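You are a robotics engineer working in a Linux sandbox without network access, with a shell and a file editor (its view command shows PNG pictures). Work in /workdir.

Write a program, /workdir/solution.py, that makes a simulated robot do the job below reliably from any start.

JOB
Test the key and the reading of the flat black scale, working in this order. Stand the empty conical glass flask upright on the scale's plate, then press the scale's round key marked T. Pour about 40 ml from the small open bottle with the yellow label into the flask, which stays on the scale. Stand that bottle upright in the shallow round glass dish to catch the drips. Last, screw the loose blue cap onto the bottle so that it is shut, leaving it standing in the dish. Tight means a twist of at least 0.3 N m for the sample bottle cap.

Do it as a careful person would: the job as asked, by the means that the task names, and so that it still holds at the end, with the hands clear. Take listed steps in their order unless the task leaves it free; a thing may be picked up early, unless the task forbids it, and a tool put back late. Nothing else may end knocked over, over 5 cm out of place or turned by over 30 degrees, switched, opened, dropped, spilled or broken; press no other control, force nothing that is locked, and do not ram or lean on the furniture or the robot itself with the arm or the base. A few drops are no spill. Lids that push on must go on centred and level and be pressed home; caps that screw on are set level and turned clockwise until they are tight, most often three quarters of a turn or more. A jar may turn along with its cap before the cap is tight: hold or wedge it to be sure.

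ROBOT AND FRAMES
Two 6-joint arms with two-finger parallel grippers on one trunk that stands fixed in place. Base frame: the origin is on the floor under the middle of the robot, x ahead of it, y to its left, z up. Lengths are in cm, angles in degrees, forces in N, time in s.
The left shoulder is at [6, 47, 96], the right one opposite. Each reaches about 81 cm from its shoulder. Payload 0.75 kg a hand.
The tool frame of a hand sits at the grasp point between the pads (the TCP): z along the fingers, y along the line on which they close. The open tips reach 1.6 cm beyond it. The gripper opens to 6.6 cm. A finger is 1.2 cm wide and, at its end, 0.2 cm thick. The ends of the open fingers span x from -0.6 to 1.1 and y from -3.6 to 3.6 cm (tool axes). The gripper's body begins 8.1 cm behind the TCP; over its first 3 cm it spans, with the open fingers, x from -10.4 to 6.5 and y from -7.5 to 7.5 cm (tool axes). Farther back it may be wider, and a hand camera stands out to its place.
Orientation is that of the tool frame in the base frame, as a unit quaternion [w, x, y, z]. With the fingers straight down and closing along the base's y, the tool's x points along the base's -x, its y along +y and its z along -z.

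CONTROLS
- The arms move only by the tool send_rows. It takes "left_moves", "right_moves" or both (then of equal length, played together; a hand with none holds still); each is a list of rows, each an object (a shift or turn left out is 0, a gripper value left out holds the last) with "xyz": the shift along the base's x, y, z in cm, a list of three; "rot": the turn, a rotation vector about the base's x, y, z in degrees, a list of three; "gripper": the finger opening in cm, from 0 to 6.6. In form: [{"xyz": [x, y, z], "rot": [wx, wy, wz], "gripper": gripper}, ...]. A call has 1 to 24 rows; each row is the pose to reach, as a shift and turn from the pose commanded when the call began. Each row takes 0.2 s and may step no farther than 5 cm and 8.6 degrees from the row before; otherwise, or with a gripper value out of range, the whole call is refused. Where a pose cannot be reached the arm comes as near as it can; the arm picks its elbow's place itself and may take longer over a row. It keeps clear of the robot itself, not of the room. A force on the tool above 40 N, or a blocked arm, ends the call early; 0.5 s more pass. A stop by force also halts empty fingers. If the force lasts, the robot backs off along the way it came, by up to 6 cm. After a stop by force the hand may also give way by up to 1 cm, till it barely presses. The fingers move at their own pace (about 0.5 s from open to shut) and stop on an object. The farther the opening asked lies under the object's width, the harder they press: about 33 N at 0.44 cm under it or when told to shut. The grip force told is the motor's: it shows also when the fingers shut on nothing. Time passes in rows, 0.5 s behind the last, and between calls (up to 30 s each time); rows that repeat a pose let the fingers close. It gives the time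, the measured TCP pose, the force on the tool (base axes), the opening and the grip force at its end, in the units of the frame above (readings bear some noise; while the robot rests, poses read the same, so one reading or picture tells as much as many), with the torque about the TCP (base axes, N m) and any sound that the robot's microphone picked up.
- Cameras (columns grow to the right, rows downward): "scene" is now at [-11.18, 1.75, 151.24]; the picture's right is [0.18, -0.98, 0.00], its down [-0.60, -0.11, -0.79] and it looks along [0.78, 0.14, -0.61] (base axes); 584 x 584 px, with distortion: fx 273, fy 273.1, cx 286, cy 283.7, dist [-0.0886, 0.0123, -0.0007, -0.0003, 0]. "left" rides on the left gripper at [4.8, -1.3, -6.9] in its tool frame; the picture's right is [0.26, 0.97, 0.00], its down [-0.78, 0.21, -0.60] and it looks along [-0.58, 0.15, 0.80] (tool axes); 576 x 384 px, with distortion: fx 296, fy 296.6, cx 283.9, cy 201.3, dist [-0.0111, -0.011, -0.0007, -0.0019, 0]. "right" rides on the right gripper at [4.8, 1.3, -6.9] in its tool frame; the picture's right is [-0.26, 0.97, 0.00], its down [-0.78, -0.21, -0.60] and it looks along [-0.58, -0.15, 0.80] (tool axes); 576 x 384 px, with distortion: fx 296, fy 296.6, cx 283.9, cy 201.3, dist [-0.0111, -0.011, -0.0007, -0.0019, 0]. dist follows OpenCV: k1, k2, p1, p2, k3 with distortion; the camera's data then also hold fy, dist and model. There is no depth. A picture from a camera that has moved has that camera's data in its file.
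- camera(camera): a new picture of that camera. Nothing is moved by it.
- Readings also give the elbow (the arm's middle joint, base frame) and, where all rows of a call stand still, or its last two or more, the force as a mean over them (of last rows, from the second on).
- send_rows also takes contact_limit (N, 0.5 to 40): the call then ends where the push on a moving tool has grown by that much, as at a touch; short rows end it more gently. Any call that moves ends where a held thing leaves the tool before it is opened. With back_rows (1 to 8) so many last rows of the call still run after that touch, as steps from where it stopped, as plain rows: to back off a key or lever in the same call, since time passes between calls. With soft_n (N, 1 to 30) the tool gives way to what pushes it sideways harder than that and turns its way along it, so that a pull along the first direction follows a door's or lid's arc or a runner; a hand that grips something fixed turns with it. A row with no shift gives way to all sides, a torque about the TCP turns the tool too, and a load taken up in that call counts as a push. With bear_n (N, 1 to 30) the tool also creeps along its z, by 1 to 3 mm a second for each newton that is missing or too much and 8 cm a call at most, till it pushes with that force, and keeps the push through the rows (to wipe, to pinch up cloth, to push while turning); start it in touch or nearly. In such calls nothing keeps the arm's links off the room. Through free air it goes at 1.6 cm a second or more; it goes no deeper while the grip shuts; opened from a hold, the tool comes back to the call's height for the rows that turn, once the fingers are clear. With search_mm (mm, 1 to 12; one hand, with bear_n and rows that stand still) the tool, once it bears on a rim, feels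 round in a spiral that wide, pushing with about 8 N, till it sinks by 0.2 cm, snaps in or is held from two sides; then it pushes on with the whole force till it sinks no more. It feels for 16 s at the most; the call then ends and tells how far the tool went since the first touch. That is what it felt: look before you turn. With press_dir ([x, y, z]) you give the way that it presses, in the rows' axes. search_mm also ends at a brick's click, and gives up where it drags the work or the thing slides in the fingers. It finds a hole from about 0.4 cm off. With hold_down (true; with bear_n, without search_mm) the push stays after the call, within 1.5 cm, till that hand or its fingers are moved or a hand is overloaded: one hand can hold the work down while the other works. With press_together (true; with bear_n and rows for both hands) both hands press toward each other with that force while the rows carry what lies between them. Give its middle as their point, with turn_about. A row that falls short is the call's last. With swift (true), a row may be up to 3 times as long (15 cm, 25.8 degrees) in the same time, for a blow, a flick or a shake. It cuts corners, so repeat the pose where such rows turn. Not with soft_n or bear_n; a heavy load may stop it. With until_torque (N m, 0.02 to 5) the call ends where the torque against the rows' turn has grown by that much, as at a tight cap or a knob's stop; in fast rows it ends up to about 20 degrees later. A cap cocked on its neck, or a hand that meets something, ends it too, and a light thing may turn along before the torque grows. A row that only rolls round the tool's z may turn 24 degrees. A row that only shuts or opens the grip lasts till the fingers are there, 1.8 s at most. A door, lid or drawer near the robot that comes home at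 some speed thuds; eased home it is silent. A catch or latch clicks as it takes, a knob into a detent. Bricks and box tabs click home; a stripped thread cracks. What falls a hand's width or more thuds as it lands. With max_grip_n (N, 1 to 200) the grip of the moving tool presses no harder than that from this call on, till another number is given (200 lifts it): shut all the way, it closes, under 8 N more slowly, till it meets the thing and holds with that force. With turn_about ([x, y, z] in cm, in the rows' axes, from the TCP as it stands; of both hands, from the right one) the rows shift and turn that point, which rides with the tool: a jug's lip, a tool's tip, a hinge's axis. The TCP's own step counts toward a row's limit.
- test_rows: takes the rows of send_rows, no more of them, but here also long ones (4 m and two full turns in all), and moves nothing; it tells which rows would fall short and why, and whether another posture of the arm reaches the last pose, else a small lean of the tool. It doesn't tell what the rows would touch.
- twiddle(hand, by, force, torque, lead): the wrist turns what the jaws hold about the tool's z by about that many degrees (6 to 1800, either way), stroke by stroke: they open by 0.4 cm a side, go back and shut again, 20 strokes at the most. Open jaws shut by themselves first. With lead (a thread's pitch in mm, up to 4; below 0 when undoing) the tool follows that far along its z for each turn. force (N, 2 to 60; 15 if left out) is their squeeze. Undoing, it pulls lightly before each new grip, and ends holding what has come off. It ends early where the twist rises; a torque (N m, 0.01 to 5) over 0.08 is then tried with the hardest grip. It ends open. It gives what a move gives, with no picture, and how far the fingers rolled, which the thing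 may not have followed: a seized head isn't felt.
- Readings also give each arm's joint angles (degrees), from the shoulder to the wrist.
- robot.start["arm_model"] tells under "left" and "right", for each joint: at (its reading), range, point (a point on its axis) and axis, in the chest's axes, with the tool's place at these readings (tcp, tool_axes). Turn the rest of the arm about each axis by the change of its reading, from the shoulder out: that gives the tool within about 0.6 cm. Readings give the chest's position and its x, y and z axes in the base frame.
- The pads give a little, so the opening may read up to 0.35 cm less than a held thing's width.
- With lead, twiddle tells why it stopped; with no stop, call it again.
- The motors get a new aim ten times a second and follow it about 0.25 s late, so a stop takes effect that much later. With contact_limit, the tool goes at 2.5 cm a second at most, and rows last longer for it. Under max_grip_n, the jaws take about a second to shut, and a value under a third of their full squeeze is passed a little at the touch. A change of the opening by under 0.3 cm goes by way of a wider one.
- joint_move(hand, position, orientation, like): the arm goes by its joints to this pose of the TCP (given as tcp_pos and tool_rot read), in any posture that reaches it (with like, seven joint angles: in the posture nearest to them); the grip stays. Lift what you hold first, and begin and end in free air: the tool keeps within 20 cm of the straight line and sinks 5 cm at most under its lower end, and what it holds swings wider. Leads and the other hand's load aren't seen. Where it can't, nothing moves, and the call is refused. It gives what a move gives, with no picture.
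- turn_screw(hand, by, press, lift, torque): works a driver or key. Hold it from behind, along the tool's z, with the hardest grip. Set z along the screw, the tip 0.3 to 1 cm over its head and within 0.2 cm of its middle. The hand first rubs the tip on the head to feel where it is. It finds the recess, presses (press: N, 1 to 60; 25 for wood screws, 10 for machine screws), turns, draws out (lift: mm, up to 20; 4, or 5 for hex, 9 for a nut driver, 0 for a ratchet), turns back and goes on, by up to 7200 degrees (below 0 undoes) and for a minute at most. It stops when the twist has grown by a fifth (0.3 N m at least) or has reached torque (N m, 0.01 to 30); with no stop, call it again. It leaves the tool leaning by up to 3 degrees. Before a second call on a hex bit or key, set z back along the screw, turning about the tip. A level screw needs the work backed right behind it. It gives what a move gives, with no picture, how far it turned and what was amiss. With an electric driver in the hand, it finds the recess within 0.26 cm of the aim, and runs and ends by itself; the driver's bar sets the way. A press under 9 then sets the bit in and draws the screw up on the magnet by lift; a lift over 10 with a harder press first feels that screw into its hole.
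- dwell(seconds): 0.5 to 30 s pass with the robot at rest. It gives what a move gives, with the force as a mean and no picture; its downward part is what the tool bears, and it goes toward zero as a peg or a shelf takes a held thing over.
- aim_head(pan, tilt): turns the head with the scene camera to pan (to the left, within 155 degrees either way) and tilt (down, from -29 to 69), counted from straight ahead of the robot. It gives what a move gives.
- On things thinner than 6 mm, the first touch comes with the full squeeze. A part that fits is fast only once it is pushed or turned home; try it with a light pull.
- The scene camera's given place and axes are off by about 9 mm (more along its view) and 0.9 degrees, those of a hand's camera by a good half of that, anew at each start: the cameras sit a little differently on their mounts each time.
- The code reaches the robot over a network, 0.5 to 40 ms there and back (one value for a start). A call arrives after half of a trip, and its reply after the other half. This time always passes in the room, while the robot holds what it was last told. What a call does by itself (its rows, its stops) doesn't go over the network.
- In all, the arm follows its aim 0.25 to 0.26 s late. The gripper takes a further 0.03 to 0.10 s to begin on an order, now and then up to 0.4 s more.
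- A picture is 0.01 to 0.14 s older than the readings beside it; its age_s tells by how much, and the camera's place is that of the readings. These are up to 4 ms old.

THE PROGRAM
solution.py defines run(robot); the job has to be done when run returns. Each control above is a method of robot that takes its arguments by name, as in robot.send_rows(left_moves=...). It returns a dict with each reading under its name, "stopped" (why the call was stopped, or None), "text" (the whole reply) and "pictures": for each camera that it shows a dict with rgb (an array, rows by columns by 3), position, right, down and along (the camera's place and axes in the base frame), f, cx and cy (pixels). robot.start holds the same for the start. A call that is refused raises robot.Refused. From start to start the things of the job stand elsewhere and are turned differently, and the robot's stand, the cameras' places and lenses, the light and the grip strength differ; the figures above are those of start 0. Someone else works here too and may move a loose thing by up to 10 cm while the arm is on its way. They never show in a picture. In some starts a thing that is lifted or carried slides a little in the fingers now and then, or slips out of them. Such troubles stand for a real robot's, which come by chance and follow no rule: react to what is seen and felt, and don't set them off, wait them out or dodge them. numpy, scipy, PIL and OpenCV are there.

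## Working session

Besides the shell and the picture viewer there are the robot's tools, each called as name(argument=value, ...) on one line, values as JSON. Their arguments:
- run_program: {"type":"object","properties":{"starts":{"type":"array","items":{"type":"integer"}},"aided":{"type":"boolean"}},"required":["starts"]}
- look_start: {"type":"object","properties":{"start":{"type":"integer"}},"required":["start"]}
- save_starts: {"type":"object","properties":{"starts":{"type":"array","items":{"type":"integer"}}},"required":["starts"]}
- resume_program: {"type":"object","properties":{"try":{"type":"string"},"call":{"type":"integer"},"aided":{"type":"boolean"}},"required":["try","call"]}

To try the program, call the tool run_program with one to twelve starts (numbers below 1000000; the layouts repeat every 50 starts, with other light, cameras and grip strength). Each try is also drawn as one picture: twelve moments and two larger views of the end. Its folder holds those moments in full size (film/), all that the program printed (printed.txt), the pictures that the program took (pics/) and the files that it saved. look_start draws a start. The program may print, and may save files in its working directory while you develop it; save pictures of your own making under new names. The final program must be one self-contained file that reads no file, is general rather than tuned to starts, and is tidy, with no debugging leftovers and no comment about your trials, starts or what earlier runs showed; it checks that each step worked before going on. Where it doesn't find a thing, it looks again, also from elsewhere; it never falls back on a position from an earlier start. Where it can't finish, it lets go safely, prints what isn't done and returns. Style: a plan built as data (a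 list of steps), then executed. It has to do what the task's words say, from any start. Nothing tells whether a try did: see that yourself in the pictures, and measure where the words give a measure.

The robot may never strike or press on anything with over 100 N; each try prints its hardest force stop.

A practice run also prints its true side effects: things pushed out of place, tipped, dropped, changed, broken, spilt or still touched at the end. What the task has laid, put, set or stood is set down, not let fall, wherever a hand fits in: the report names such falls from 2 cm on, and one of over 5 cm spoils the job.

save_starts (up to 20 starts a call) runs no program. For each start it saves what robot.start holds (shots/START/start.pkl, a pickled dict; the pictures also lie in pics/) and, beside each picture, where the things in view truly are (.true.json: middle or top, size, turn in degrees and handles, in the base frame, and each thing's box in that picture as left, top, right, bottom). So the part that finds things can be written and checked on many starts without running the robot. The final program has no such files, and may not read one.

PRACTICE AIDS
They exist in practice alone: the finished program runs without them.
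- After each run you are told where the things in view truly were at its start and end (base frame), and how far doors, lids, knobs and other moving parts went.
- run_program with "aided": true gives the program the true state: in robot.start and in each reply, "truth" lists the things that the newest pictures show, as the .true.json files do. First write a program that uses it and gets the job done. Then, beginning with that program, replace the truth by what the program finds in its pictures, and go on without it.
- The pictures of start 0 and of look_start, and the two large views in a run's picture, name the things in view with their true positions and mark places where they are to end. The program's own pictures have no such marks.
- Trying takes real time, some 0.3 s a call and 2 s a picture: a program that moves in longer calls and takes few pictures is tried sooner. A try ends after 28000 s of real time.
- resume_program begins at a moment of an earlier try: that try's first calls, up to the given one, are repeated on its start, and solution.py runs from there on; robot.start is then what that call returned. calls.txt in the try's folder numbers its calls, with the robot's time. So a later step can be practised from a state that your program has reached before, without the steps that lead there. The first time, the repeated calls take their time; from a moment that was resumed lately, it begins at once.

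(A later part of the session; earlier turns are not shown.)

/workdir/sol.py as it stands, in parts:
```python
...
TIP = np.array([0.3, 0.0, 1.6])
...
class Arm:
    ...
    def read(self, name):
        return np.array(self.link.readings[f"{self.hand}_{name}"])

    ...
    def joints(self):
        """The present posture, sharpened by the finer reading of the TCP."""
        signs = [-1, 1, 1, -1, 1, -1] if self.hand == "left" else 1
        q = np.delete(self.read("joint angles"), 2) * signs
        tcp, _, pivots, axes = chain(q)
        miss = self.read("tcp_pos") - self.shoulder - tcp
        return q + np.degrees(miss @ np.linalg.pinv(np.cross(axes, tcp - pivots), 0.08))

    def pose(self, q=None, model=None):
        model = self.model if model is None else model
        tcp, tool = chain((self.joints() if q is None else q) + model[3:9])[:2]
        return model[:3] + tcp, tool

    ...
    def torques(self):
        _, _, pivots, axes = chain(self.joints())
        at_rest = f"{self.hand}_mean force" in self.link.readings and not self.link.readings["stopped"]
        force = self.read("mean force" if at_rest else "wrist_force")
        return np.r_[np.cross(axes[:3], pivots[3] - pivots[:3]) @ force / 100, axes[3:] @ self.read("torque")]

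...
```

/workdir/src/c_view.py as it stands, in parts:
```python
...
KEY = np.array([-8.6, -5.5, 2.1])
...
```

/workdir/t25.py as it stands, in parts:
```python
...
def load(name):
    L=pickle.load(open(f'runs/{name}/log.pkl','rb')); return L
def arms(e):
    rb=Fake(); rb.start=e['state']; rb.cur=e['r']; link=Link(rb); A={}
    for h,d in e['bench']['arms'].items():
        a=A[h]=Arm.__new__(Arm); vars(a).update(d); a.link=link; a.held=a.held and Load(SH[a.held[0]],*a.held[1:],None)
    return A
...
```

```bash
cd /workdir && cat src/c_view.py src/c_view_display.py; cat devtail.py dry.py ed.py res.py
```

```text
# ---------------------------------------------------------------- pictures

TABLE_HEIGHT = 90.0
TABLE_FRONT, TABLE_BACK = -21.0, 9.5
SCALE_HALF = np.array([11.0, 8.47])
SCALE_TOP, SCALE_RIM = 1.8, 1.7
PAN = np.array([1.8, 0.0, SCALE_TOP])
DISPLAY = np.array([-8.6, 0.0, 1.85])
DISPLAY_HALF = np.array([1.2, 3.0])
KEY = np.array([-8.6, -5.5, 2.1])
GLOW = 0.24  # pixels by which a bright area spreads into a dark one


class View:
    """A picture with its camera's place and axes, and a mask of what the fingers leave free."""

    def __init__(self, picture):
        self.rgb = np.asarray(picture["rgb"], np.float32)
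        self.grey = self.rgb.mean(2)
        self.free = np.ones(self.grey.shape, np.uint8)
        self.focal = np.array([picture["f"], picture["fy"]])
        self.centre = np.array([picture["cx"], picture["cy"]])
        self.distortion = picture["dist"][:4]
        self.place = np.array(picture["position"], float)
        axes = np.c_[picture["right"], picture["down"], picture["along"]]
        self.axes = Rotation.from_matrix(axes).as_matrix()

    def moved(self, change):
        """The camera's pose after a shift and a turn (six numbers, or rows of six)."""
        return self.place + change[..., :3], rotation(change[..., 3:]) @ self.axes

    def pixels(self, points, pose=None):
        place, axes = pose or (self.place, self.axes)
        seen = (points - place[..., None, :]) @ axes
        depth = np.maximum(seen[..., 2], 0.3)
        x, y = seen[..., 0] / depth, seen[..., 1] / depth
        k1, k2, p1, p2 = self.distortion
        r2 = np.minimum(x * x + y * y, 3)
        gain = 1 + r2 * (k1 + k2 * r2) + 2 * (p1 * y + p2 * x)
        return np.stack([x * gain + p2 * r2, y * gain + p1 * r2], -1) * self.focal + self.centre

    def hide(self, points):
        """Mask what lies behind the body that the points span."""
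        corners = cv2.convexHull(self.pixels(points).clip(-2000, 2000).astype(np.int32))
        cv2.fillConvexPoly(self.free, corners, 0)
        cv2.polylines(self.free, [corners], True, 0, 9)

    def flat(self, xs, ys, height):
        """The picture redrawn on a level plane, with x down the rows and y along them."""
        pixels = self.pixels(lattice(xs, ys, [height]))
        return sample(self.grey, pixels).reshape(len(xs), len(ys))


def sample(image, pixels, order=1):
    return map_coordinates(image, [pixels[..., 1], pixels[..., 0]], order=order)


def across(tangents):
    return unit(tangents[..., ::-1] * [-1, 1])


def edge(start, end, count, bright):
    """Points of a straight edge, each with a neighbour along it and one on its bright side."""
    points = np.linspace(start, end, count)
    along = unit(points[-1] - points[0])
    return np.stack([points, points + 0.05 * along, points + 0.05 * np.array(bright)])


def scale_edges(eye):
    """Edges of the display, the table's back and the plate, less those seen against its shadow."""
    (x, _, z), (deep, wide), (long, broad) = DISPLAY, DISPLAY_HALF, SCALE_HALF
    edges = []
    if eye[0] > -long - 3:
        edges.append(edge([-long, -6, SCALE_RIM], [-long, 6, SCALE_RIM], 16, [-1, 0, 0]))
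    for s in (1, -1):
        edges += [edge([x + s * deep, -2.6, z], [x + s * deep, 2.6, z], 12, [-s, 0, 0]),
                  edge([x - 0.8, s * wide, z], [x + 0.8, s * wide, z], 8, [0, -s, 0]),
                  edge([TABLE_BACK, s * 13, 0], [TABLE_BACK, s * 38, 0], 16, [-1, 0, 0])]
        if s * eye[1] < broad + 3:
            edges.append(edge([-8.5, s * broad, SCALE_RIM], [6, s * broad, SCALE_RIM], 24, [0, s, 0]))
    return np.concatenate(edges, 1)


FINGER_LINES = np.array([
    [[-0.155, -0.03, 1.58], [-2.83, 0.69, -6.0]],
    [[0.805, 0.22, 1.58], [2.37, 3.36, -6.0]],
    [[-0.155, -0.03, 1.58], [0.805, -0.025, 1.58]],
])
FINGER_HULL = np.vstack([*FINGER_LINES, [[-2.8, 3.4, -6], [2.4, 0.7, -5], [3.3, 2.5, -5.2]]])


def on_finger(points, side, opening):
    """Tool coordinates of points that are counted from a finger's inner face."""
    return (np.array(points) + [0, opening / 2, 0]) * [1, side, 1]


def finger_edges(opening):
    """The outline of both fingers in the tool frame, as the hand's own camera sees it."""
    edges = []
    for side in (1, -1):
        (a, b), (c, d), (e, f) = on_finger(FINGER_LINES, side, opening)
        edges += [edge(a + 0.03 * (b - a), a + 0.55 * (b - a), 20, [-1, 0, 0]),
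                  edge(c + 0.03 * (d - c), c + 0.4 * (d - c), 20, [1, 0, 0]),
                  edge(e + 0.2 * (f - e), e + 0.8 * (f - e), 8, [0, 0, 1])]
    return np.concatenate(edges, 1)


def edge_normals(view, edges):
    at, ahead, bright = view.pixels(edges)
    normals = across(ahead - at)
    return at, normals * np.sign(((bright - at) * normals).sum(1))[:, None]


def trace_edges(view, edges, reach):
    """Near each edge point, the pixel where the picture steps most steeply from dark to bright."""
    at, normals = edge_normals(view, edges)
    steps = span(reach + 2, 0.25)
    lines = at[:, None] + normals[:, None] * steps[:, None]
    grey = np.mean([sample(view.grey, lines + k * across(normals)[:, None]) for k in (-1, 0, 1)], 0)
    slopes = 4 * gaussian_filter1d(grey, 3, axis=1, order=1)[:, 8:-8]
    clear = sample(view.free, lines, 0).all(1) & (slopes.max(1) > 8)
    return at + normals * (steps[slopes.argmax(1) + 8, None] + GLOW), normals, clear


def align(view, edges, guesses, leeway):
    """Move the view's camera till the edges fit its picture. Gives the pose's covariance or None."""
    normals = 4 * edge_normals(view, edges)[1]
    at = view.pixels(edges[0], view.moved(guesses))
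    step = sample(view.grey, at + normals, 0) - sample(view.grey, at - normals, 0)
    shown = sample(view.free, at + normals, 0) * sample(view.free, at - normals, 0)
    best = guesses[(np.clip(step, -60, 60) * shown).sum(1).argmax()]
    view.place, view.axes = view.moved(best)
    for reach in (10, 6, 3, 2):
        found, normals, clear = trace_edges(view, edges, reach)

        def misfit(change):
            gaps = (view.pixels(edges[0], view.moved(change)) - found) * normals
            return np.r_[gaps[clear].sum(1), 0.3 * (best + change) / leeway]

        fit = least_squares(misfit, np.zeros(6), loss="cauchy", f_scale=max(0.4, reach / 5))
        view.place, view.axes = view.moved(fit.x)
        best = best + fit.x
    fitting = (abs(fit.fun[:-6]) < 0.7).sum()
    view.info = fitting, clear.sum(), np.median(abs(fit.fun)), best, found, normals, clear
    if fitting < max(45, 0.7 * clear.sum()):
        return None
    return 0.5**2 * np.linalg.inv(fit.jac.T @ fit.jac + np.diag((0.3 / leeway) ** 2))


def find_bench(view):
    """Origin and heading of the bench frame from the head camera's picture, or None."""
    xs, ys = np.arange(10, 100, 0.4), np.arange(-55, 55, 0.4)
    above = np.log(view.flat(xs, ys, TABLE_HEIGHT + SCALE_TOP) + 20)
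    patch = span(14, 0.4)
    matches = []
    for yaw in span(30, 1.5):
        points = (lattice(patch, patch, [0]) @ about_z(yaw))[:, :2]
        dark = (abs(points) < SCALE_HALF).all(1) | (points[:, 0] > TABLE_BACK - 1.5)
        bright = ~dark | (abs(points - DISPLAY[:2]) < DISPLAY_HALF).all(1)
        pattern = bright.reshape(len(patch), -1).astype(np.float32)
        _, score, _, (j, i) = cv2.minMaxLoc(cv2.matchTemplate(above, pattern, cv2.TM_CCOEFF_NORMED))
        matches.append((score, xs[i] + 14, ys[j] + 14, yaw))
    score, x, y, yaw = max(matches)
    view.info = score
    return (np.array([x, y, TABLE_HEIGHT]), yaw) if score > 0.75 else None


# The display's ten digits and its "g", eight dots wide each.
GLYPHS = np.hsplit(np.array([[" .+#".index(dot) for dot in row] for row in [
    "  .++.      ..     ...    .+..      ...   .....   ..+.   ......   .....   ..+           ",
    " +##+#.   .+#+   .+++++ .+####.    .##.  +##+++  .##+++  ++++++. .++++.  +##+++         ",
    ".##..#+.  +##+   +#+.+#..#...#+.   +##.  +#+..   +#..+.  ...+#+..##..++..##..+#.  .     ",
    ".#+  +#.  ..#+   ..  +#. .  .##.  +++#+ .++.    .#+         .#+ .#+  +#..#+  +#..++++++.",
    "+#.  +#.   .#+      .##.   .+#.  .#..#+ .##+++. .#+.++.    .++   ++.+#+ .#+  +#.+#+.+#+.",
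    "+#.  +#.   .#+     .+#+   .+#+.  ++ .#. .++++++..##++#+.   +#.   .##+#. .#+.+##.#+. .++.",
    "+#.  +#.   .#+    .+#+     ..++.+#. +#+  .   +#..#+..+#.  .##   .#+..++. .++++#.#+   ++.",
    "+#+  +#.   .#+   .+#.    .   +#.+#++###+     +#..#+  +#.  .#+   .#+  +#.  .. +#.++   ++.",
    ".#+ .##.   .##. .+#+... ++. .##.....+##..++..##..++. +#.  +#.   .#+..+#. .+ .##.++. .#+.",
    " +#+##.  .+###++.###+++..+#+##+     .#+ .+#+##+  .+++#+   ++.   .+#++#+ .+#+##. .++++#+.",
    "  .++.    .............. .+++.      ...   ....    .++..   ..      .+..    .++.   ....++.",
    "                                                                                ... .++ ",
    "                                                                                .+++++. ",
]], float), 11)
GLYPH_DOT = 0.1456


def printed(grams):
    """The dots of the display when it shows that weight."""
    text = np.hstack([GLYPHS[int(digit)] for digit in str(grams)] + [np.zeros((13, 5)), GLYPHS[10]])
    return np.pad(text, ((0, 0), ((39 - text.shape[1]) // 2,) * 2)).ravel()


def read_display(view):
    """The grams that the display shows in a view, or None if it is not legible."""
    dots = DISPLAY - GLYPH_DOT * lattice(np.arange(13) - 6.6, np.arange(39) - 19.1, [0])
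    shifts = lattice(span(0.6, 0.05), span(0.6, 0.05), [0])
    seen, known = (unit(rows - rows.mean(1, keepdims=True)) for rows in
                   (-sample(view.grey, view.pixels(dots + shifts[:, None])), np.array([*map(printed, range(400))])))
    likeness = (seen @ known.T).max(0)
    note("  read", int(likeness.argmax()), np.sort(likeness)[-2:])
    return int(likeness.argmax()) if likeness.max() > 0.8 else None


# ---- DEV HARNESS
import pickle, traceback, sys
np.set_printoptions(precision=2,suppress=True,linewidth=200)
LOG=[]; TH={}; ARMS={}; NOTES=[]; STATE={}; BRIEF=[]
def _tag(): return '/'.join(f.name for f in traceback.extract_stack()[:-1] if f.filename.endswith('solution.py') and f.name[0] not in '_<' and f.name not in('run','main','view','look','send','glide','advance','call','attempt','note','move','carry_out'))
def _plain(b): return dict(feet={s.name:f.copy() for s,f in b.feet.items()},extra={k:v for k,v in vars(b).items() if k not in('link','arms','feet','left','right')},arms={h:{**{k:v for k,v in vars(a).items() if k not in('link','sightings','held')},'held':a.held and (a.held.shape.name,a.held.foot,a.held.axis)} for h,a in ARMS.items()})
def note(*a,bench=None):
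    st=LOG[-1]['state'] if LOG else {}
    s=' '.join('%.2f'%x if isinstance(x,float) else str(x) for x in a)
    if a[0]=='tip' and B_ in TH:
        f,ax=ARMS['right'].load_pose(); u=unit(level(ax)); d=lip_of(T(B_)-4.675*ax,ax)-T(F_)-7.25*UP; s+=' tilt %.1f true %s along %.2f side %.2f up %.2f'%(tilt_of(ax),TH[B_]['tilt'],d@u,np.cross(u,d)[2],d[2])
    NOTES.append('%d %.0fs %s'%(len(LOG),st.get('clock',0),s))
_call=Link.call
def _logged(self,control,**k):
    try: r=_call(self,control,**k)
    except Trouble as e: note('REFUSED',_tag(),e); raise
    for t in r.get('truth',[]):
        n=t['name']
        if n in NAME.values() and n in TH and norm(np.subtract(t['centre'],TH[n]['centre']))>1.5 and not any(a.held and NAME[a.held.shape.name]==n for a in ARMS.values()): note('  moved',n,np.subtract(t['centre'],TH[n]['centre']),t['tilt'])
        TH[n]=t
    tag=_tag(); rr=r
    if control!='camera': rr={a:b for a,b in r.items() if a!='pictures'}
    LOG.append(dict(name=control,args=k,r=rr,state={a:b for a,b in self.readings.items() if a not in('pictures','truth','text')},tag=tag,models={h:a.model.copy() for h,a in ARMS.items()},bench=_plain(STATE['b']) if STATE else None))
    if r['stopped']: note('STOPPED',tag,r['stopped'][:150])
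    for a in r:
        if 'reach' in a or 'short' in a or "can't" in a or 'itself' in a: note('EXTRA',tag,a[:130],str(r[a])[:160])
    if 'heard' in r: note('HEARD',tag,r['heard'])
    if control=='camera' and k['camera'] in ARMS:
        a=ARMS[k['camera']]
        if a.held and NAME[a.held.shape.name] in [t['name'] for t in r.get('truth',[])]:
            f,ax=a.load_pose(); n=NAME[a.held.shape.name]; note('  held',a.held.shape.name,'err',f+ax*MID(a.held.shape)-T(n),'tilt',float(tilt_of(ax)),TH[n]['tilt'],'op',a.read('opening'),*(('rel',T(n)-T(B_ if a.held.shape is CAP else D_)) if a.held.shape is not FLASK and D_ in TH else ()))
    return r
Link.call=_logged
_init=Arm.__init__
def _arm(self,*a): _init(self,*a); ARMS[self.hand]=self
Arm.__init__=_arm
_binit=Bench.__init__
def _bench(self,*a): _binit(self,*a); STATE['b']=self
Bench.__init__=_bench
F_,B_,D_,C_='conical flask','sample bottle','glass dish','sample bottle cap'
NAME={'flask':F_,'bottle':B_,'dish':D_,'cap':C_,'capped bottle':C_,'shut bottle':C_}
def MID(s): return s.height-1.25 if s.blue else s.height/2
def T(n): return np.array(TH[n]['centre'])-TH['bench scale pan']['top']+PAN
_locate=locate
def locate(shape,views,places):
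    f,s=_locate(shape,views,places); n=NAME[shape.name]
    note('  loc',_tag()[:-7],shape.name,f,float(s),*(('err',f+MID(shape)*UP-T(n)) if n in TH else ())); return f,s
_move=Arm.move
def _mv(self,goal,speed=1.0,exact=False):
    n=len(LOG); r=_move(self,goal,speed,exact)
    if exact: note('  exact',_tag(),len(LOG)-n,self.pose()[0]-self.pose(goal)[0])
    return r
Arm.move=_mv
_run=globals().get('run')
def run(robot):
    for t in robot.start.get('truth',[]): TH[t['name']]=t
    try: globals().get('main',_run)(robot)
    except Exception as e: note('CRASH','/'.join('%s:%d'%(f.name,f.lineno) for f in traceback.extract_tb(e.__traceback__)[1:]),repr(e)); print(NOTES[-1])
    finally:
        pickle.dump(robot.start,open('start.pkl','wb')); pickle.dump(LOG,open('log.pkl','wb')); open('notes.txt','w').write('\n'.join(NOTES)+'\n')
"""kinematic dry run over the seen layouts: perfect arm, perfect sight"""
from rp import *
from lay import layout
import sol,traceback
from sol import *
start=pickle.load(open('shots/0/start.pkl','rb'))
def dry(s,seed=0,verbose=False):
    l=layout(s); rng=np.random.default_rng(seed*100+s); out=[]; S=dict(n=0,rows=0,minroom=(9,),q3=99,q5=99,low=(9,))
    rb=Fake(); rb.start=dict(start); rb.camera=lambda camera:dict(pictures=start['pictures']); rb.dwell=lambda seconds:{}
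    b=Bench(rb); sol.note=lambda *a,**k: out.append(' '.join('%.1f'%x if isinstance(x,float) else str(x) for x in a)) if a[0] in os.environ.get('N','spot,TROUBLE').split(',') or a[0]=='room' and 0<a[3]<1.1 else None
    class A(Arm):
        q=None; op=6.6; floor=None
        def joints(s): return Arm.joints(s) if s.q is None else s.q.copy()
        def read(s,n): return s.op if n=='opening' else Arm.read(s,n)
        def grip(s,o):
            s.op=o
            if o==0:
                p=s.pose()[0]
                for sh,f in b.feet.items():
                    if sh is not DISH and norm(level(f-p))<2 and p[2]<f[2]+sh.height+.5: s.op=3.2 if sh is FLASK else 5.2
            return s.op
        def torques(s): return np.array([0,0,0,0,0,-.6*(b.cap_turn>300)])
        def look(s): return None
        def look_at_load(s): return None
        def send(s,rows,**k): return dict(stopped=None)
        def glide(s,goal,speed=1,**k):
            Arm.glide(s,goal,speed); S['n']+=1; tag=[f.name for f in traceback.extract_stack() if f.filename.endswith('sol.py')]
            for q in np.linspace(s.joints(),goal,6):
                S['q3']=min(S['q3'],q[2]); S['q5']=min(S['q5'],q[4]); S['low']=min(S['low'],(round(s.body(q)[:len(HAND_BODY),2].min(),1),tag[0]))
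                if 'go' in tag or 'turn_cap' in tag or tag[:2]==['tighten','release']: S['minroom']=min(S['minroom'],(round(b.room(s,q,() if 'go' in tag else (CAPPED,DISH)),1),*tag[:2],str(q.round())))
                if s.holds(BOTTLE) and 'tip' not in tag and tilt_of(s.load_pose(q)[1])>64.5 and tag[0]!="pour": out.append('TILT'+str(tag))
            s.q=np.array(goal,float); return dict(stopped=None,heard='click')
    for h in('left','right'):
        a=b.arms[h]=A(b.link,h,l['O'],0); a.model[3:9]+=rng.normal(0,[.7,.3,.3,2,2,2])*(seed>0)
        for height,pitch,yaw,roll in SCALE_VIEWS: a.move(a.viewpoint(np.array([-5,0,SCALE_TOP]),height,pitch,-a.side*yaw,-a.side*roll))
        list(b.sweep(a))
    b.feet={FLASK:l['flask'],BOTTLE:l['bottle'],DISH:l['dish'],CAP:np.array([-16.5,-5,0])}
    if l['flask'] is None or l['bottle'] is None: return print(s,'n/a')
    sol.locate=lambda shape,views,places:(places[len(places)//2],.5)
    def fd(arm,floor): arm.move(arm.sunk(arm.joints(),arm.load_pose()[0][2]-floor)); return 0
    b.feel_down=fd; Load.follow=lambda s,v:(0,0); S['m']=0
    def rd(v):
        if b.right.holds(BOTTLE): S['m']=max(S['m'],int((tilt_of(b.right.load_pose()[1])-68)*3.1))
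        return S['m']
    sol.read_display=rd; sol.print=lambda *a:None
    try:
        for _,st in PLAN[5:]: st(b)
    except Exception as e: out.append('FAIL '+'/'.join(f.name for f in traceback.extract_tb(e.__traceback__)[1:])+' '+str(e))
    print(s,'n',S['n'],'q3 %.0f q5 %.0f'%(S['q3'],S['q5']),*S['minroom'],'low',*S['low'],'|',' | '.join(out).replace('np.float64',''),flush=True)
if __name__=='__main__':
    from multiprocessing import Pool
    seed=int(sys.argv[2]) if len(sys.argv)>2 else 0
    with Pool(8) as p: p.starmap(dry,[(s,seed) for s in eval(f'np.r_[{sys.argv[1]}]')])
def sub(p,*pairs):
    s=open(p).read()
    for a,b in pairs:
        if isinstance(a,tuple):
            i=s.index(a[0]); j=s.index(a[1],i); s=s[:i]+b+s[j:]
        else:
            assert s.count(a)==1,(p,a,s.count(a)); s=s.replace(a,b)
    open(p,'w').write(s)
import sys,pickle,base64,glob
from rp import *
class r: log=pickle.load(open(f'runs/{sys.argv[1]}/log.pkl','rb'))
th={}
for e in r.log: th=dict(th); th.update({t['name']:t for t in e['r'].get('truth',[])}); e['th']=th
pass; n=int(sys.argv[2]); off=sum(1 for _ in open(f'runs/{sys.argv[1]}/calls.txt') if _[0].isdigit())-len(r.log); e=r.log[n-off-1]; b=r.log[min(n-off,len(r.log)-1)]['bench']
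open('state.py','w').write('''
import base64
def resumed(robot):
    st,b,th=pickle.loads(base64.b64decode(%r))
    for k,v in th.items(): TH.setdefault(k,v)
    bench=Bench(robot); SH={s.name:s for s in(FLASK,BOTTLE,DISH,CAP,CAPPED)}
    if 'clock' not in robot.start: bench.link.readings=st
    bench.feet={SH[k]:v for k,v in b['feet'].items()}; vars(bench).update(b['extra'])
    for h,d in b['arms'].items():
        a=Arm.__new__(Arm); a.drag=np.ones(6); vars(a).update(d); a.link=bench.link; x=a.held; a.held=None; ARMS[h]=bench.arms[h]=a; a.held=x and Load(SH[x[0]],*x[1:],a.look_at_load())
    return bench
'''%base64.b64encode(pickle.dumps((e['state'],b,e['th']))))
print(off,e['name'],e['tag'])
```

```bash
cd /workdir && ls runs/033_start33 && grep -n -v '  held\|  fit' runs/033_start33/notes.txt | cut -c1-220 | tail -70; cat runs/033_start33/printed.txt
```

```text
calls.txt
film
film.png
log.pkl
notes.txt
pics
printed.txt
solution.py
start.pkl
1:0 0s STEP find_scale
2:1 0s STEP calibrate
3:20 44s sightings 7 [ 1.16  0.72 -0.    0.73 -0.05 -0.28 -2.03  1.09 -1.44  0.22 -0.18 -0.67  0.45  0.01 -0.21]
4:20 44s STEP survey
5:26 52s   loc survey/spot bottle [ -9.12 -13.58   0.  ] 0.47 err [ 0.18  0.22 -0.03]
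6:26 52s   loc survey/spot dish [ -5.88 -23.62   0.  ] 0.57 err [0.22 0.08 0.05]
7:26 52s   loc survey/spot cap [ -8.88 -12.68   0.  ] 0.16 err [ 7.62 -7.68  0.05]
8:28 56s   loc survey/find/guesses/spot cap [-16.42  -5.12   0.  ] 0.26 err [ 0.08 -0.12  0.05]
9:28 56s detour 2.07
10:32 62s   loc survey/find/locate_near cap [-16.46  -5.12   0.  ] 0.53 err [ 0.04 -0.12  0.05]
11:32 62s detour 1.45
12:35 68s STEP calibrate
13:53 110s sightings 7 [ 1.04  1.02  0.07  0.97  0.03 -0.14 -3.55  0.78 -1.87  0.29  0.1  -0.61 -0.13 -0.61 -0.05]
14:53 110s STEP survey
15:59 118s   loc survey/spot flask [ 4.74 19.12  0.  ] 0.52 err [ 0.24 -0.08  0.05]
16:60 120s STEP stand_flask
17:63 124s   loc stand_flask/pick/take/find/locate_near flask [ 4.7  19.08  0.  ] 0.55 err [ 0.2  -0.12  0.05]
18:63 124s room left [42.  0. 12.] 2.15
19:65 126s   loc stand_flask/pick/take/confirm/locate_near flask [ 4.94 19.08  0.  ] 0.52 err [ 0.44 -0.12  0.05]
20:65 126s   loc stand_flask/pick/take/locate_near flask [ 4.78 19.08  0.  ] 0.56 err [ 0.28 -0.12  0.05]
21:71 136s   exact stand_flask/pick/take 4 [ 0.03 -0.07  0.1 ]
22:74 139s room left [0] 1.50
23:76 145s   exact stand_flask/set_down 1 [ 0.05 -0.11  0.07]
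24:84 154s down [ 2.7  1.7  1.2  0.7  0.5  0.  -0.  -0.1] [ 0.4 -0.2 -0.1 -0.   0.3  0.2  0.7  1. ]
25:90 164s   loc stand_flask/find/locate_near flask [ 0.95 -1.14  1.8 ] 0.58 err [ 0.05 -0.14  0.05]
26:90 164s STEP press_key
27:93 169s room right [ 65 -45] 0.79
28:93 169s detour 2.20
29:100 182s   exact press_key 4 [ 0.04 -0.03  0.26]
30:110 199s TROUBLE the key did not set the scale to zero
31:110 199s STEP press_key
32:112 200s room right [ 65 -45] 0.79
33:117 208s   exact press_key 4 [0.04 0.07 0.27]
34:127 226s TROUBLE the key did not set the scale to zero
35:127 226s STEP press_key
36:129 227s room right [ 65 -45] 0.79
37:134 235s   exact press_key 4 [-0.02 -0.11  0.35]
38:144 252s TROUBLE the key did not set the scale to zero
39:144 252s STEP press_key
40:146 254s room right [ 65 -45] 0.79
41:151 261s   exact press_key 4 [-0.03 -0.01  0.22]
42:161 278s TROUBLE the key did not set the scale to zero
43:161 278s STEP recover
44:161 278s STEP clear_hands
Could not press the key marked T: the key did not set the scale to zero.
Could not press the key marked T: the key did not set the scale to zero.
Could not press the key marked T: the key did not set the scale to zero.
Could not press the key marked T: the key did not set the scale to zero.
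Not done: press the key marked T; pour about 40 ml into the flask; stand the bottle in the dish; set the cap on the bottle; bring the dish within reach of both hands; screw the cap tight; push the dish back to its place; look the work over; move the hands clear.
```

```bash
cd /workdir && grep -n -v '  held\|  fit' runs/033_start37/notes.txt | cut -c1-220 | tail -60; cat runs/033_start37/printed.txt; cat t25.py t27.py sh.py lay.py rp.py
```

```text
76:190 306s   loc stand_bottle/find/locate_near dish [-11.7  -24.58   0.  ] 0.37 err [0.2  0.02 0.05]
77:190 306s room right [-24] 2.43
80:195 318s   exact stand_bottle/set_down 2 [0.12 0.02 0.02]
81:203 328s down [2.4 1.7 1.4 0.7 0.3 0.1 0.  0. ] [ 0.2 -0.1  0.2 -0.1  0.1  0.3  0.7  1.2]
82:207 334s detour 0.21
83:211 343s   loc stand_bottle/check_in_dish/find/locate_near bottle [-11.24 -24.53   0.4 ] 0.57 err [ 0.26  0.07 -0.02]
84:211 343s   loc stand_bottle/check_in_dish/locate_near dish [-12.12 -24.79   0.  ] 0.40 err [-0.22 -0.19  0.05]
85:211 343s STEP lay_cap
86:215 350s   loc lay_cap/pick/take/find/locate_near cap [-16.5   -5.04   0.  ] 0.52 err [-0.   -0.04  0.05]
87:215 350s room right [60.    0.    1.45] 2.12
88:217 353s   loc lay_cap/pick/take/confirm/locate_near cap [-16.5   -5.04   0.  ] 0.45 err [-0.   -0.04  0.05]
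89:217 353s   loc lay_cap/pick/take/locate_near cap [-16.5   -5.04   0.  ] 0.54 err [-0.   -0.04  0.05]
90:220 357s   exact lay_cap/pick/take 2 [-0.04 -0.   -0.09]
94:226 363s   loc lay_cap/find/locate_near bottle [-11.2  -24.45   0.4 ] 0.56 err [ 0.3   0.15 -0.02]
98:229 367s   loc lay_cap/locate_near bottle [-11.2  -24.53   0.4 ] 0.38 err [ 0.3   0.07 -0.02]
99:231 374s   exact lay_cap 2 [-0.07  0.04  0.09]
101:236 380s   exact lay_cap 4 [ 0.02 -0.04 -0.09]
105:246 393s down [ 0.3  0.   0.  -0. ] [-0.1  0.2  0.6  1.1]
107:252 399s   loc lay_cap/find/locate_near capped bottle [-11.16 -24.33   0.4 ] 0.51 err [ 0.04 -0.03  0.  ]
108:252 399s STEP bring_near
109:253 401s room left [ 12.  -20.    4.8] 1.27
110:253 401s spot [-5.  2.  0.]
111:256 404s   loc bring_near/slide/take/find/locate_near capped bottle [-11.16 -24.33   0.4 ] 0.50 err [ 0.04 -0.03  0.  ]
112:256 404s room right [ 40.  -24.    3.6] 2.55
113:258 408s   loc bring_near/slide/take/confirm/locate_near capped bottle [-11.08 -24.29   0.4 ] 0.45 err [0.12 0.01 0.  ]
114:258 408s   loc bring_near/slide/take/locate_near capped bottle [-11.12 -24.29   0.4 ] 0.52 err [0.08 0.01 0.  ]
115:263 416s   exact bring_near/slide/take 3 [ 0.02  0.08 -0.05]
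116:265 417s   moved sample bottle [-2.9  1.1  0. ] 0
117:265 417s   moved glass dish [-1.9  1.1  0. ] 0
118:266 419s   moved sample bottle [-2.8  1.   0. ] 0
119:266 419s   moved glass dish [-2.8  1.1  0. ] 0
120:272 428s detour 0.58
121:276 436s   loc bring_near/slide/check_in_dish/find/locate_near capped bottle [-16.34 -22.21   0.4 ] 0.51 err [ 0.06 -0.01  0.  ]
122:276 436s   loc bring_near/slide/check_in_dish/locate_near dish [-16.38 -22.37   0.  ] 0.36 err [0.02 0.03 0.05]
123:276 436s STEP tighten
124:281 445s   loc tighten/take/find/locate_near capped bottle [-16.04 -22.67   0.4 ] 0.60 err [ 0.36 -0.47  0.  ]
125:281 445s room left [12.  20.   4.8] 1.01
126:283 448s   loc tighten/take/confirm/locate_near capped bottle [-15.14 -23.49   0.4 ] 0.24 err [ 1.26 -1.29  0.  ]
127:283 448s TROUBLE the capped bottle is no longer where it was seen
128:283 448s STEP tighten
129:287 453s   loc tighten/take/find/locate_near capped bottle [-15.92 -22.79   0.4 ] 0.60 err [ 0.48 -0.59  0.  ]
130:287 453s room left [12.  20.   4.8] 0.88
131:289 456s   loc tighten/take/confirm/locate_near capped bottle [-15.1  -23.69   0.4 ] 0.18 err [ 1.3  -1.49  0.  ]
132:289 456s TROUBLE the capped bottle is no longer where it was seen
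133:289 456s STEP tighten
134:293 460s   loc tighten/take/find/locate_near capped bottle [-15.92 -22.75   0.4 ] 0.59 err [ 0.48 -0.55  0.  ]
135:293 460s room left [ 12.  -20.    4.8] 0.91
136:295 463s   loc tighten/take/confirm/locate_near capped bottle [-15.72 -23.65   0.4 ] 0.25 err [ 0.68 -1.45  0.  ]
137:295 463s   loc tighten/take/locate_near capped bottle [-16.   -22.87   0.4 ] 0.43 err [ 0.4  -0.67  0.  ]
138:306 486s   exact tighten/take 8 [ 0.08 -0.12 -0.83]
139:311 491s   loc tighten/take/find/locate_near capped bottle [-15.96 -22.03   0.4 ] 0.51 err [ 0.14 -0.03  0.  ]
140:311 491s room right [ 90.   -67.     9.45] 0.15
141:311 491s TROUBLE the right hand has no room or no reach there
142:311 491s STEP tighten
143:324 517s   loc tighten/take/find/locate_near capped bottle [-15.62 -22.57   0.4 ] 0.60 err [ 0.48 -0.57  0.  ]
144:324 517s room left [ 12.  -20.    4.8] 0.89
145:326 520s   loc tighten/take/confirm/locate_near capped bottle [-15.46 -23.47   0.4 ] 0.25 err [ 0.64 -1.47  0.  ]
146:326 520s TROUBLE the capped bottle is no longer where it was seen
147:326 520s STEP recover
148:326 520s STEP clear_hands
The scale shows 40 g.
Could not screw the cap tight: the capped bottle is no longer where it was seen.
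Could not screw the cap tight: the capped bottle is no longer where it was seen.
Could not screw the cap tight: the right hand has no room or no reach there.
Could not screw the cap tight: the capped bottle is no longer where it was seen.
Not done: screw the cap tight; push the dish back to its place; look the work over; move the hands clear.
from rp import *
from sol import *
def load(name):
    L=pickle.load(open(f'runs/{name}/log.pkl','rb')); return L
def arms(e):
    rb=Fake(); rb.start=e['state']; rb.cur=e['r']; link=Link(rb); A={}
    for h,d in e['bench']['arms'].items():
        a=A[h]=Arm.__new__(Arm); vars(a).update(d); a.link=link; a.held=a.held and Load(SH[a.held[0]],*a.held[1:],None)
    return A
if __name__=='__main__':
    ims=[]
    for e in load('030_start35'):
        if e['name']=='camera' and e['tag']=='show':
            A=arms(e); P=A['left'].body(); v=A['right'].look(); im=np.ascontiguousarray((255*(v.rgb/255)**.5).astype(np.uint8)); dots(im,v.pixels(P)); ims.append(im)
    grid(ims,3)
from t25 import *
L=load(sys.argv[1])
for e in L[int(sys.argv[2]):int(sys.argv[3])]:
    a=arms(e)[sys.argv[4]]; print(a.joints(),a.torques(),'band',*a.friction(a.joints()),a.drag[1:3])
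import sys
from dev import *
# sh.py run cols scale [cam] [idx...]
L=pickle.load(open(glob.glob(f'runs/{sys.argv[1]}/log.pkl')[0],'rb')); k=float(sys.argv[3])
E=[e for e in L if e['name']=='camera' and (len(sys.argv)<5 or e['args']['camera'][0] in sys.argv[4])]
idx=eval(f'np.r_[{sys.argv[5]}]') if len(sys.argv)>5 else range(len(E)); ims=[]
for i in idx:
    if i>=len(E): break
    e=E[i]; im=cv2.resize(e['r']['pictures'][e['args']['camera']]['rgb'],None,fx=k,fy=k,interpolation=cv2.INTER_AREA if k<1 else cv2.INTER_CUBIC)
    cv2.putText(im,f"{i} {e.get('tag','')}",(5,15),0,.5,(255,0,0),1); ims.append(im)
grid(ims,int(sys.argv[2])); print(len(E))
import json,numpy as np
def layout(s):
    th={}
    for c in ['scene','left','right']:
        for t in json.load(open(f'shots/{s}/pics/000_{c}.true.json'))['things']: th[t['name']]=t
    O=np.array(th['bench scale pan']['top'])-[1.8,0,1.8]
    g=lambda n:(np.array(th[n]['centre'])-O)*[1,1,0] if n in th else None
    return dict(O=O,flask=g('conical flask'),bottle=g('sample bottle'),dish=g('glass dish'),L=np.array([6,47,96])-O,R=np.array([6,-47,96])-O)
"""replay helpers"""
from dev import *
import sol,time,sys,os
F_,B_,D_,C_='conical flask','sample bottle','glass dish','sample bottle cap'
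SH={s.name:s for s in(sol.FLASK,sol.BOTTLE,sol.DISH,sol.CAP,sol.CAPPED)}; NAME={'flask':F_,'bottle':B_,'dish':D_,'cap':C_,'capped bottle':C_,'shut bottle':C_}; UP=sol.UP
class Fake:
    class Refused(Exception): pass
    def camera(s,camera): return s.cur
class Run:
    def __init__(s,name):
        d=glob.glob(f'runs/{name}')[0]; s.name=name; s.log=pickle.load(open(d+'/log.pkl','rb')); s.rb=Fake(); s.rb.start=pickle.load(open(d+'/start.pkl','rb'))
        s.link=sol.Link(s.rb); th={t['name']:t for t in s.rb.start.get('truth',[])}
        s.bench=sol.find_bench(sol.View(s.rb.start['pictures']['scene'])) or (np.zeros(3),0)
        s.arm={h:sol.Arm(s.link,h,*s.bench) for h in('left','right')}
        for i,e in enumerate(s.log):
            th=dict(th); th.update({t['name']:t for t in e['r'].get('truth',[])}); e['th']=th; e['i']=i+1
        if th: s.O=np.array(th['bench scale pan']['top'])-sol.PAN
    def shots(s,h='',tag=''): return [e for e in s.log if e['name']=='camera' and e['args']['camera']!='scene' and h in e['args']['camera'] and tag in e['tag']+'$']
    def at(s,e,logged=True):
        s.link.readings=e['state']; s.rb.cur=e['r']
        for h,m in e['models'].items():
            if logged: s.arm[h].model=m
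            x=e.get('bench') and e['bench']['arms'][h]['held']; s.arm[h].held=sol.Load(SH[x[0]],*x[1:],None) if x else None
    def view(s,e,logged=True,at_load=False): s.at(e,logged); a=s.arm[e['args']['camera']]; return a.look_at_load() if at_load else a.look()
    def T(s,e,n): return np.array(e['th'][n]['centre'])-s.O
    def foot(s,e,S): return s.T(e,NAME[S.name])-S.height/2*UP
def runs(p): return sorted((os.path.basename(d) for d in glob.glob(f'runs/{p}')),key=lambda n:(n[:3],int(n.split('start')[1])))
def label(im,t): cv2.putText(im,str(t),(5,15),0,.5,(255,0,0),1); return im
```

```bash
cd /workdir && cat > t31.py <<'E'
from t25 import *
np.set_printoptions(precision=2,suppress=True,linewidth=200)
L=load(sys.argv[1])
for i,e in enumerate(L):
    if int(sys.argv[2])<=i<int(sys.argv[3]):
        a=arms(e)['right']; p,t=a.pose(); print(i+1,e['tag'],a.joints(),'tip',p+t@TIP-KEY,'F',a.read('wrist_force'),a.torques())
E
python t31.py 033_start33 96 110; python t31.py 033_start37 80 110 | grep press_key; ls runs/033_start33/film
```

```text
97 press_key [ 59.96  30.95  70.33   2.09  52.54 -43.3 ] tip [0.03 0.01 1.31] F [4.1 6.2 9.2] [-0.37 -2.93 -2.49 -0.06  0.83 -0.04]
98 press_key [ 59.99  30.95  70.33   2.    52.54 -43.3 ] tip [0.03 0.01 1.31] F [-4.7 -9.4  2.4] [-0.29 -2.87 -0.13 -0.04  0.   -0.02]
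99 press_key [ 59.98  31.06  70.07   1.99  53.09 -43.3 ] tip [ 0.   -0.06  1.28] F [-10.9 -15.8  -1. ] [-0.15 -2.7   1.34 -0.01 -0.18 -0.02]
100 press_key [ 59.96  31.11  70.05   1.99  52.96 -43.3 ] tip [ 0.04 -0.03  1.26] F [ -6.1 -10.1   3.1] [-0.25 -4.22 -1.18 -0.   -0.07  0.05]
101 press_key [ 60.06  31.06  70.38   1.89  51.5  -43.3 ] tip [0.16 0.32 1.34] F [ 4.8  9.8 19.8] [ 0.17 -7.88 -6.33 -0.3   1.58  0.06]
102 press_key [ 60.05  30.44  71.47   1.91  50.57 -44.1 ] tip [0.09 0.2  1.38] F [ 5.6 12.3 15.6] [ 0.54 -5.3  -5.37 -0.38  1.41 -0.05]
103 press_key [ 60.13  30.41  71.56   1.41  50.47 -43.4 ] tip [0.14 0.16 1.37] F [ 4.6  9.7 18.5] [-0.17 -6.52 -5.26 -0.4   1.55 -0.15]
104 press_key [ 59.94  30.41  71.63   2.31  50.34 -44.3 ] tip [0.09 0.2  1.34] F [ 3.   5.7 20. ] [ 0.92 -9.2  -6.42 -0.54  1.77 -0.15]
105 press_key [ 60.12  30.34  71.87   1.4   49.86 -43.7 ] tip [0.2  0.22 1.34] F [ 6.7  9.1 22.5] [ 0.14 -9.15 -7.   -0.36  1.81 -0.05]
106 press_key [ 60.12  30.1   72.28   1.4   49.19 -43.5 ] tip [0.22 0.26 1.42] F [-0.4  2.9 20.1] [ 0.39 -9.8  -6.46 -0.63  1.58 -0.3 ]
107 press_key [ 60.03  29.73  73.04   1.71  47.92 -43.8 ] tip [0.26 0.35 1.5 ] F [-1.7  0.2 22.3] [  0.68 -11.56  -7.65  -0.6    1.53  -0.16]
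108 press_key [ 60.07  29.76  58.87   1.89  64.88 -43.4 ] tip [0.07 0.18 8.36] F [-11.  -18.6  -7.7] [ 0.19 -1.45  2.02  0.03 -0.43 -0.04]
109 press_key [ 60.09  12.76  65.31   1.99  76.32 -43.4 ] tip [-4.17 -7.31 18.56] F [ 9.4 20.3  8.1] [ 0.12  3.94 -0.9  -0.06 -0.41 -0.05]
110 press_key/grip [ 60.03  12.63  65.68   2.11  76.27 -43.4 ] tip [-4.21 -7.4  18.44] F [ 7.9 14.5  6.2] [ 0.38  3.48 -0.9  -0.09  0.05  0.  ]
83 press_key/watch/go [24.24 12.4  65.37  0.92 83.17  1.4 ] tip [ -5.12 -26.3   17.59] F [-0.2  1.   0.2] [-0.1  -0.34 -0.12 -0.    0.   -0.02]
84 press_key/watch [24.24 12.4  65.37  0.92 83.17  1.4 ] tip [ -5.12 -26.3   17.59] F [-0.2  1.   0.2] [-0.1  -0.34 -0.12 -0.    0.   -0.02]
85 press_key/grip [24.24 12.42 65.3   0.87 83.49  1.4 ] tip [ -5.2  -26.35  17.59] F [-12.6  -6.1  -9.4] [-0.13 -0.43  1.7   0.12 -0.29  0.04]
86 press_key/go [33.42 24.09 61.89  0.71 61.99 46.1 ] tip [ -0.32 -13.54  12.39] F [-14.8 -10.4  -4.7] [-0.5  -2.32  1.19 -0.09  0.28 -0.05]
87 press_key/go [42.66 36.6  56.94  0.89 41.93 91.9 ] tip [0.05 0.03 7.07] F [-17.2 -16.4  -3.6] [-0.18 -2.41  1.72 -0.14  0.1  -0.1 ]
88 press_key [42.77 38.52 64.64  0.39 31.92 92.1 ] tip [0.05 0.07 1.44] F [4.9 2.1 5.2] [-0.61 -2.57 -2.05  0.1   0.35  0.08]
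89 press_key [42.75 38.78 64.61  0.49 31.91 92.1 ] tip [0.05 0.07 1.15] F [-9.5 -7.9  1.5] [ 0.2  -2.33  0.05 -0.08 -0.03 -0.06]
90 press_key [42.75 38.8  64.61  0.49 31.91 92.1 ] tip [0.05 0.07 1.13] F [-5.8 -4.5  2.9] [ 0.25 -2.64 -0.4  -0.07  0.18 -0.03]
91 press_key [42.73 38.82 64.61  0.49 31.9  92.1 ] tip [0.06 0.06 1.11] F [-8.3 -5.6  2. ] [ 0.21 -2.05  0.18 -0.06 -0.04 -0.03]
92 press_key [42.64 39.39 65.76  1.39 30.17 90.9 ] tip [-0.    0.08 -0.  ] F [2.8 4.1 6.4] [ 0.43 -2.83 -2.26 -0.05  0.35 -0.05]
93 press_key [42.65 39.43 65.99  1.39 29.89 90.9 ] tip [-0.03  0.07 -0.15] F [3.9 4.3 6.6] [ 0.24 -2.65 -2.21  0.01  0.3   0.  ]
94 press_key [42.71 39.42 66.47  0.   28.78 92.1 ] tip [ 0.17  0.01 -0.21] F [3.  0.5 5. ] [-0.33 -2.76 -2.04  0.09 -0.29  0.09]
95 press_key [42.67 36.48 57.04  0.99 41.84 91.7 ] tip [0.02 0.05 7.15] F [-1.3 -1.4 -8.8] [ 0.04  4.31  2.65 -0.09 -0.35 -0.04]
96 press_key [42.56 17.87 65.2   1.19 52.17 91.2 ] tip [-5.66 -5.36 18.8 ] F [17.4 15.8  6.5] [ 0.45  4.06 -1.31 -0.07 -0.28 -0.03]
97 press_key/grip [42.56 17.79 65.22  0.99 53.02 91.3 ] tip [-5.81 -5.58 18.65] F [-0.8 -1.2 -7.7] [-0.01  3.44  1.02  0.03 -0.32  0.  ]
98 press_key/weigh/watch [42.56 17.79 65.22  0.99 53.02 91.3 ] tip [-5.81 -5.58 18.65] F [-0.8 -1.2 -7.7] [-0.01  3.44  1.02  0.03 -0.32  0.  ]
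99 press_key/weigh [42.56 17.77 65.11  0.99 53.02 91.3 ] tip [-5.79 -5.57 18.75] F [ 0.3 -0.3 -6.9] [-0.05  2.9   2.06  0.04 -0.27  0.03]
100 press_key/weigh [42.56 17.77 65.11  0.99 53.02 91.3 ] tip [-5.79 -5.57 18.75] F [ 0.3 -0.3 -6.9] [-0.05  2.9   2.06  0.04 -0.27  0.03]
00_0s.png
01_12s.png
02_34s.png
03_62s.png
04_79s.png
05_99s.png
06_120s.png
07_145s.png
08_174s.png
09_218s.png
10_256s.png
11_286s.png
```

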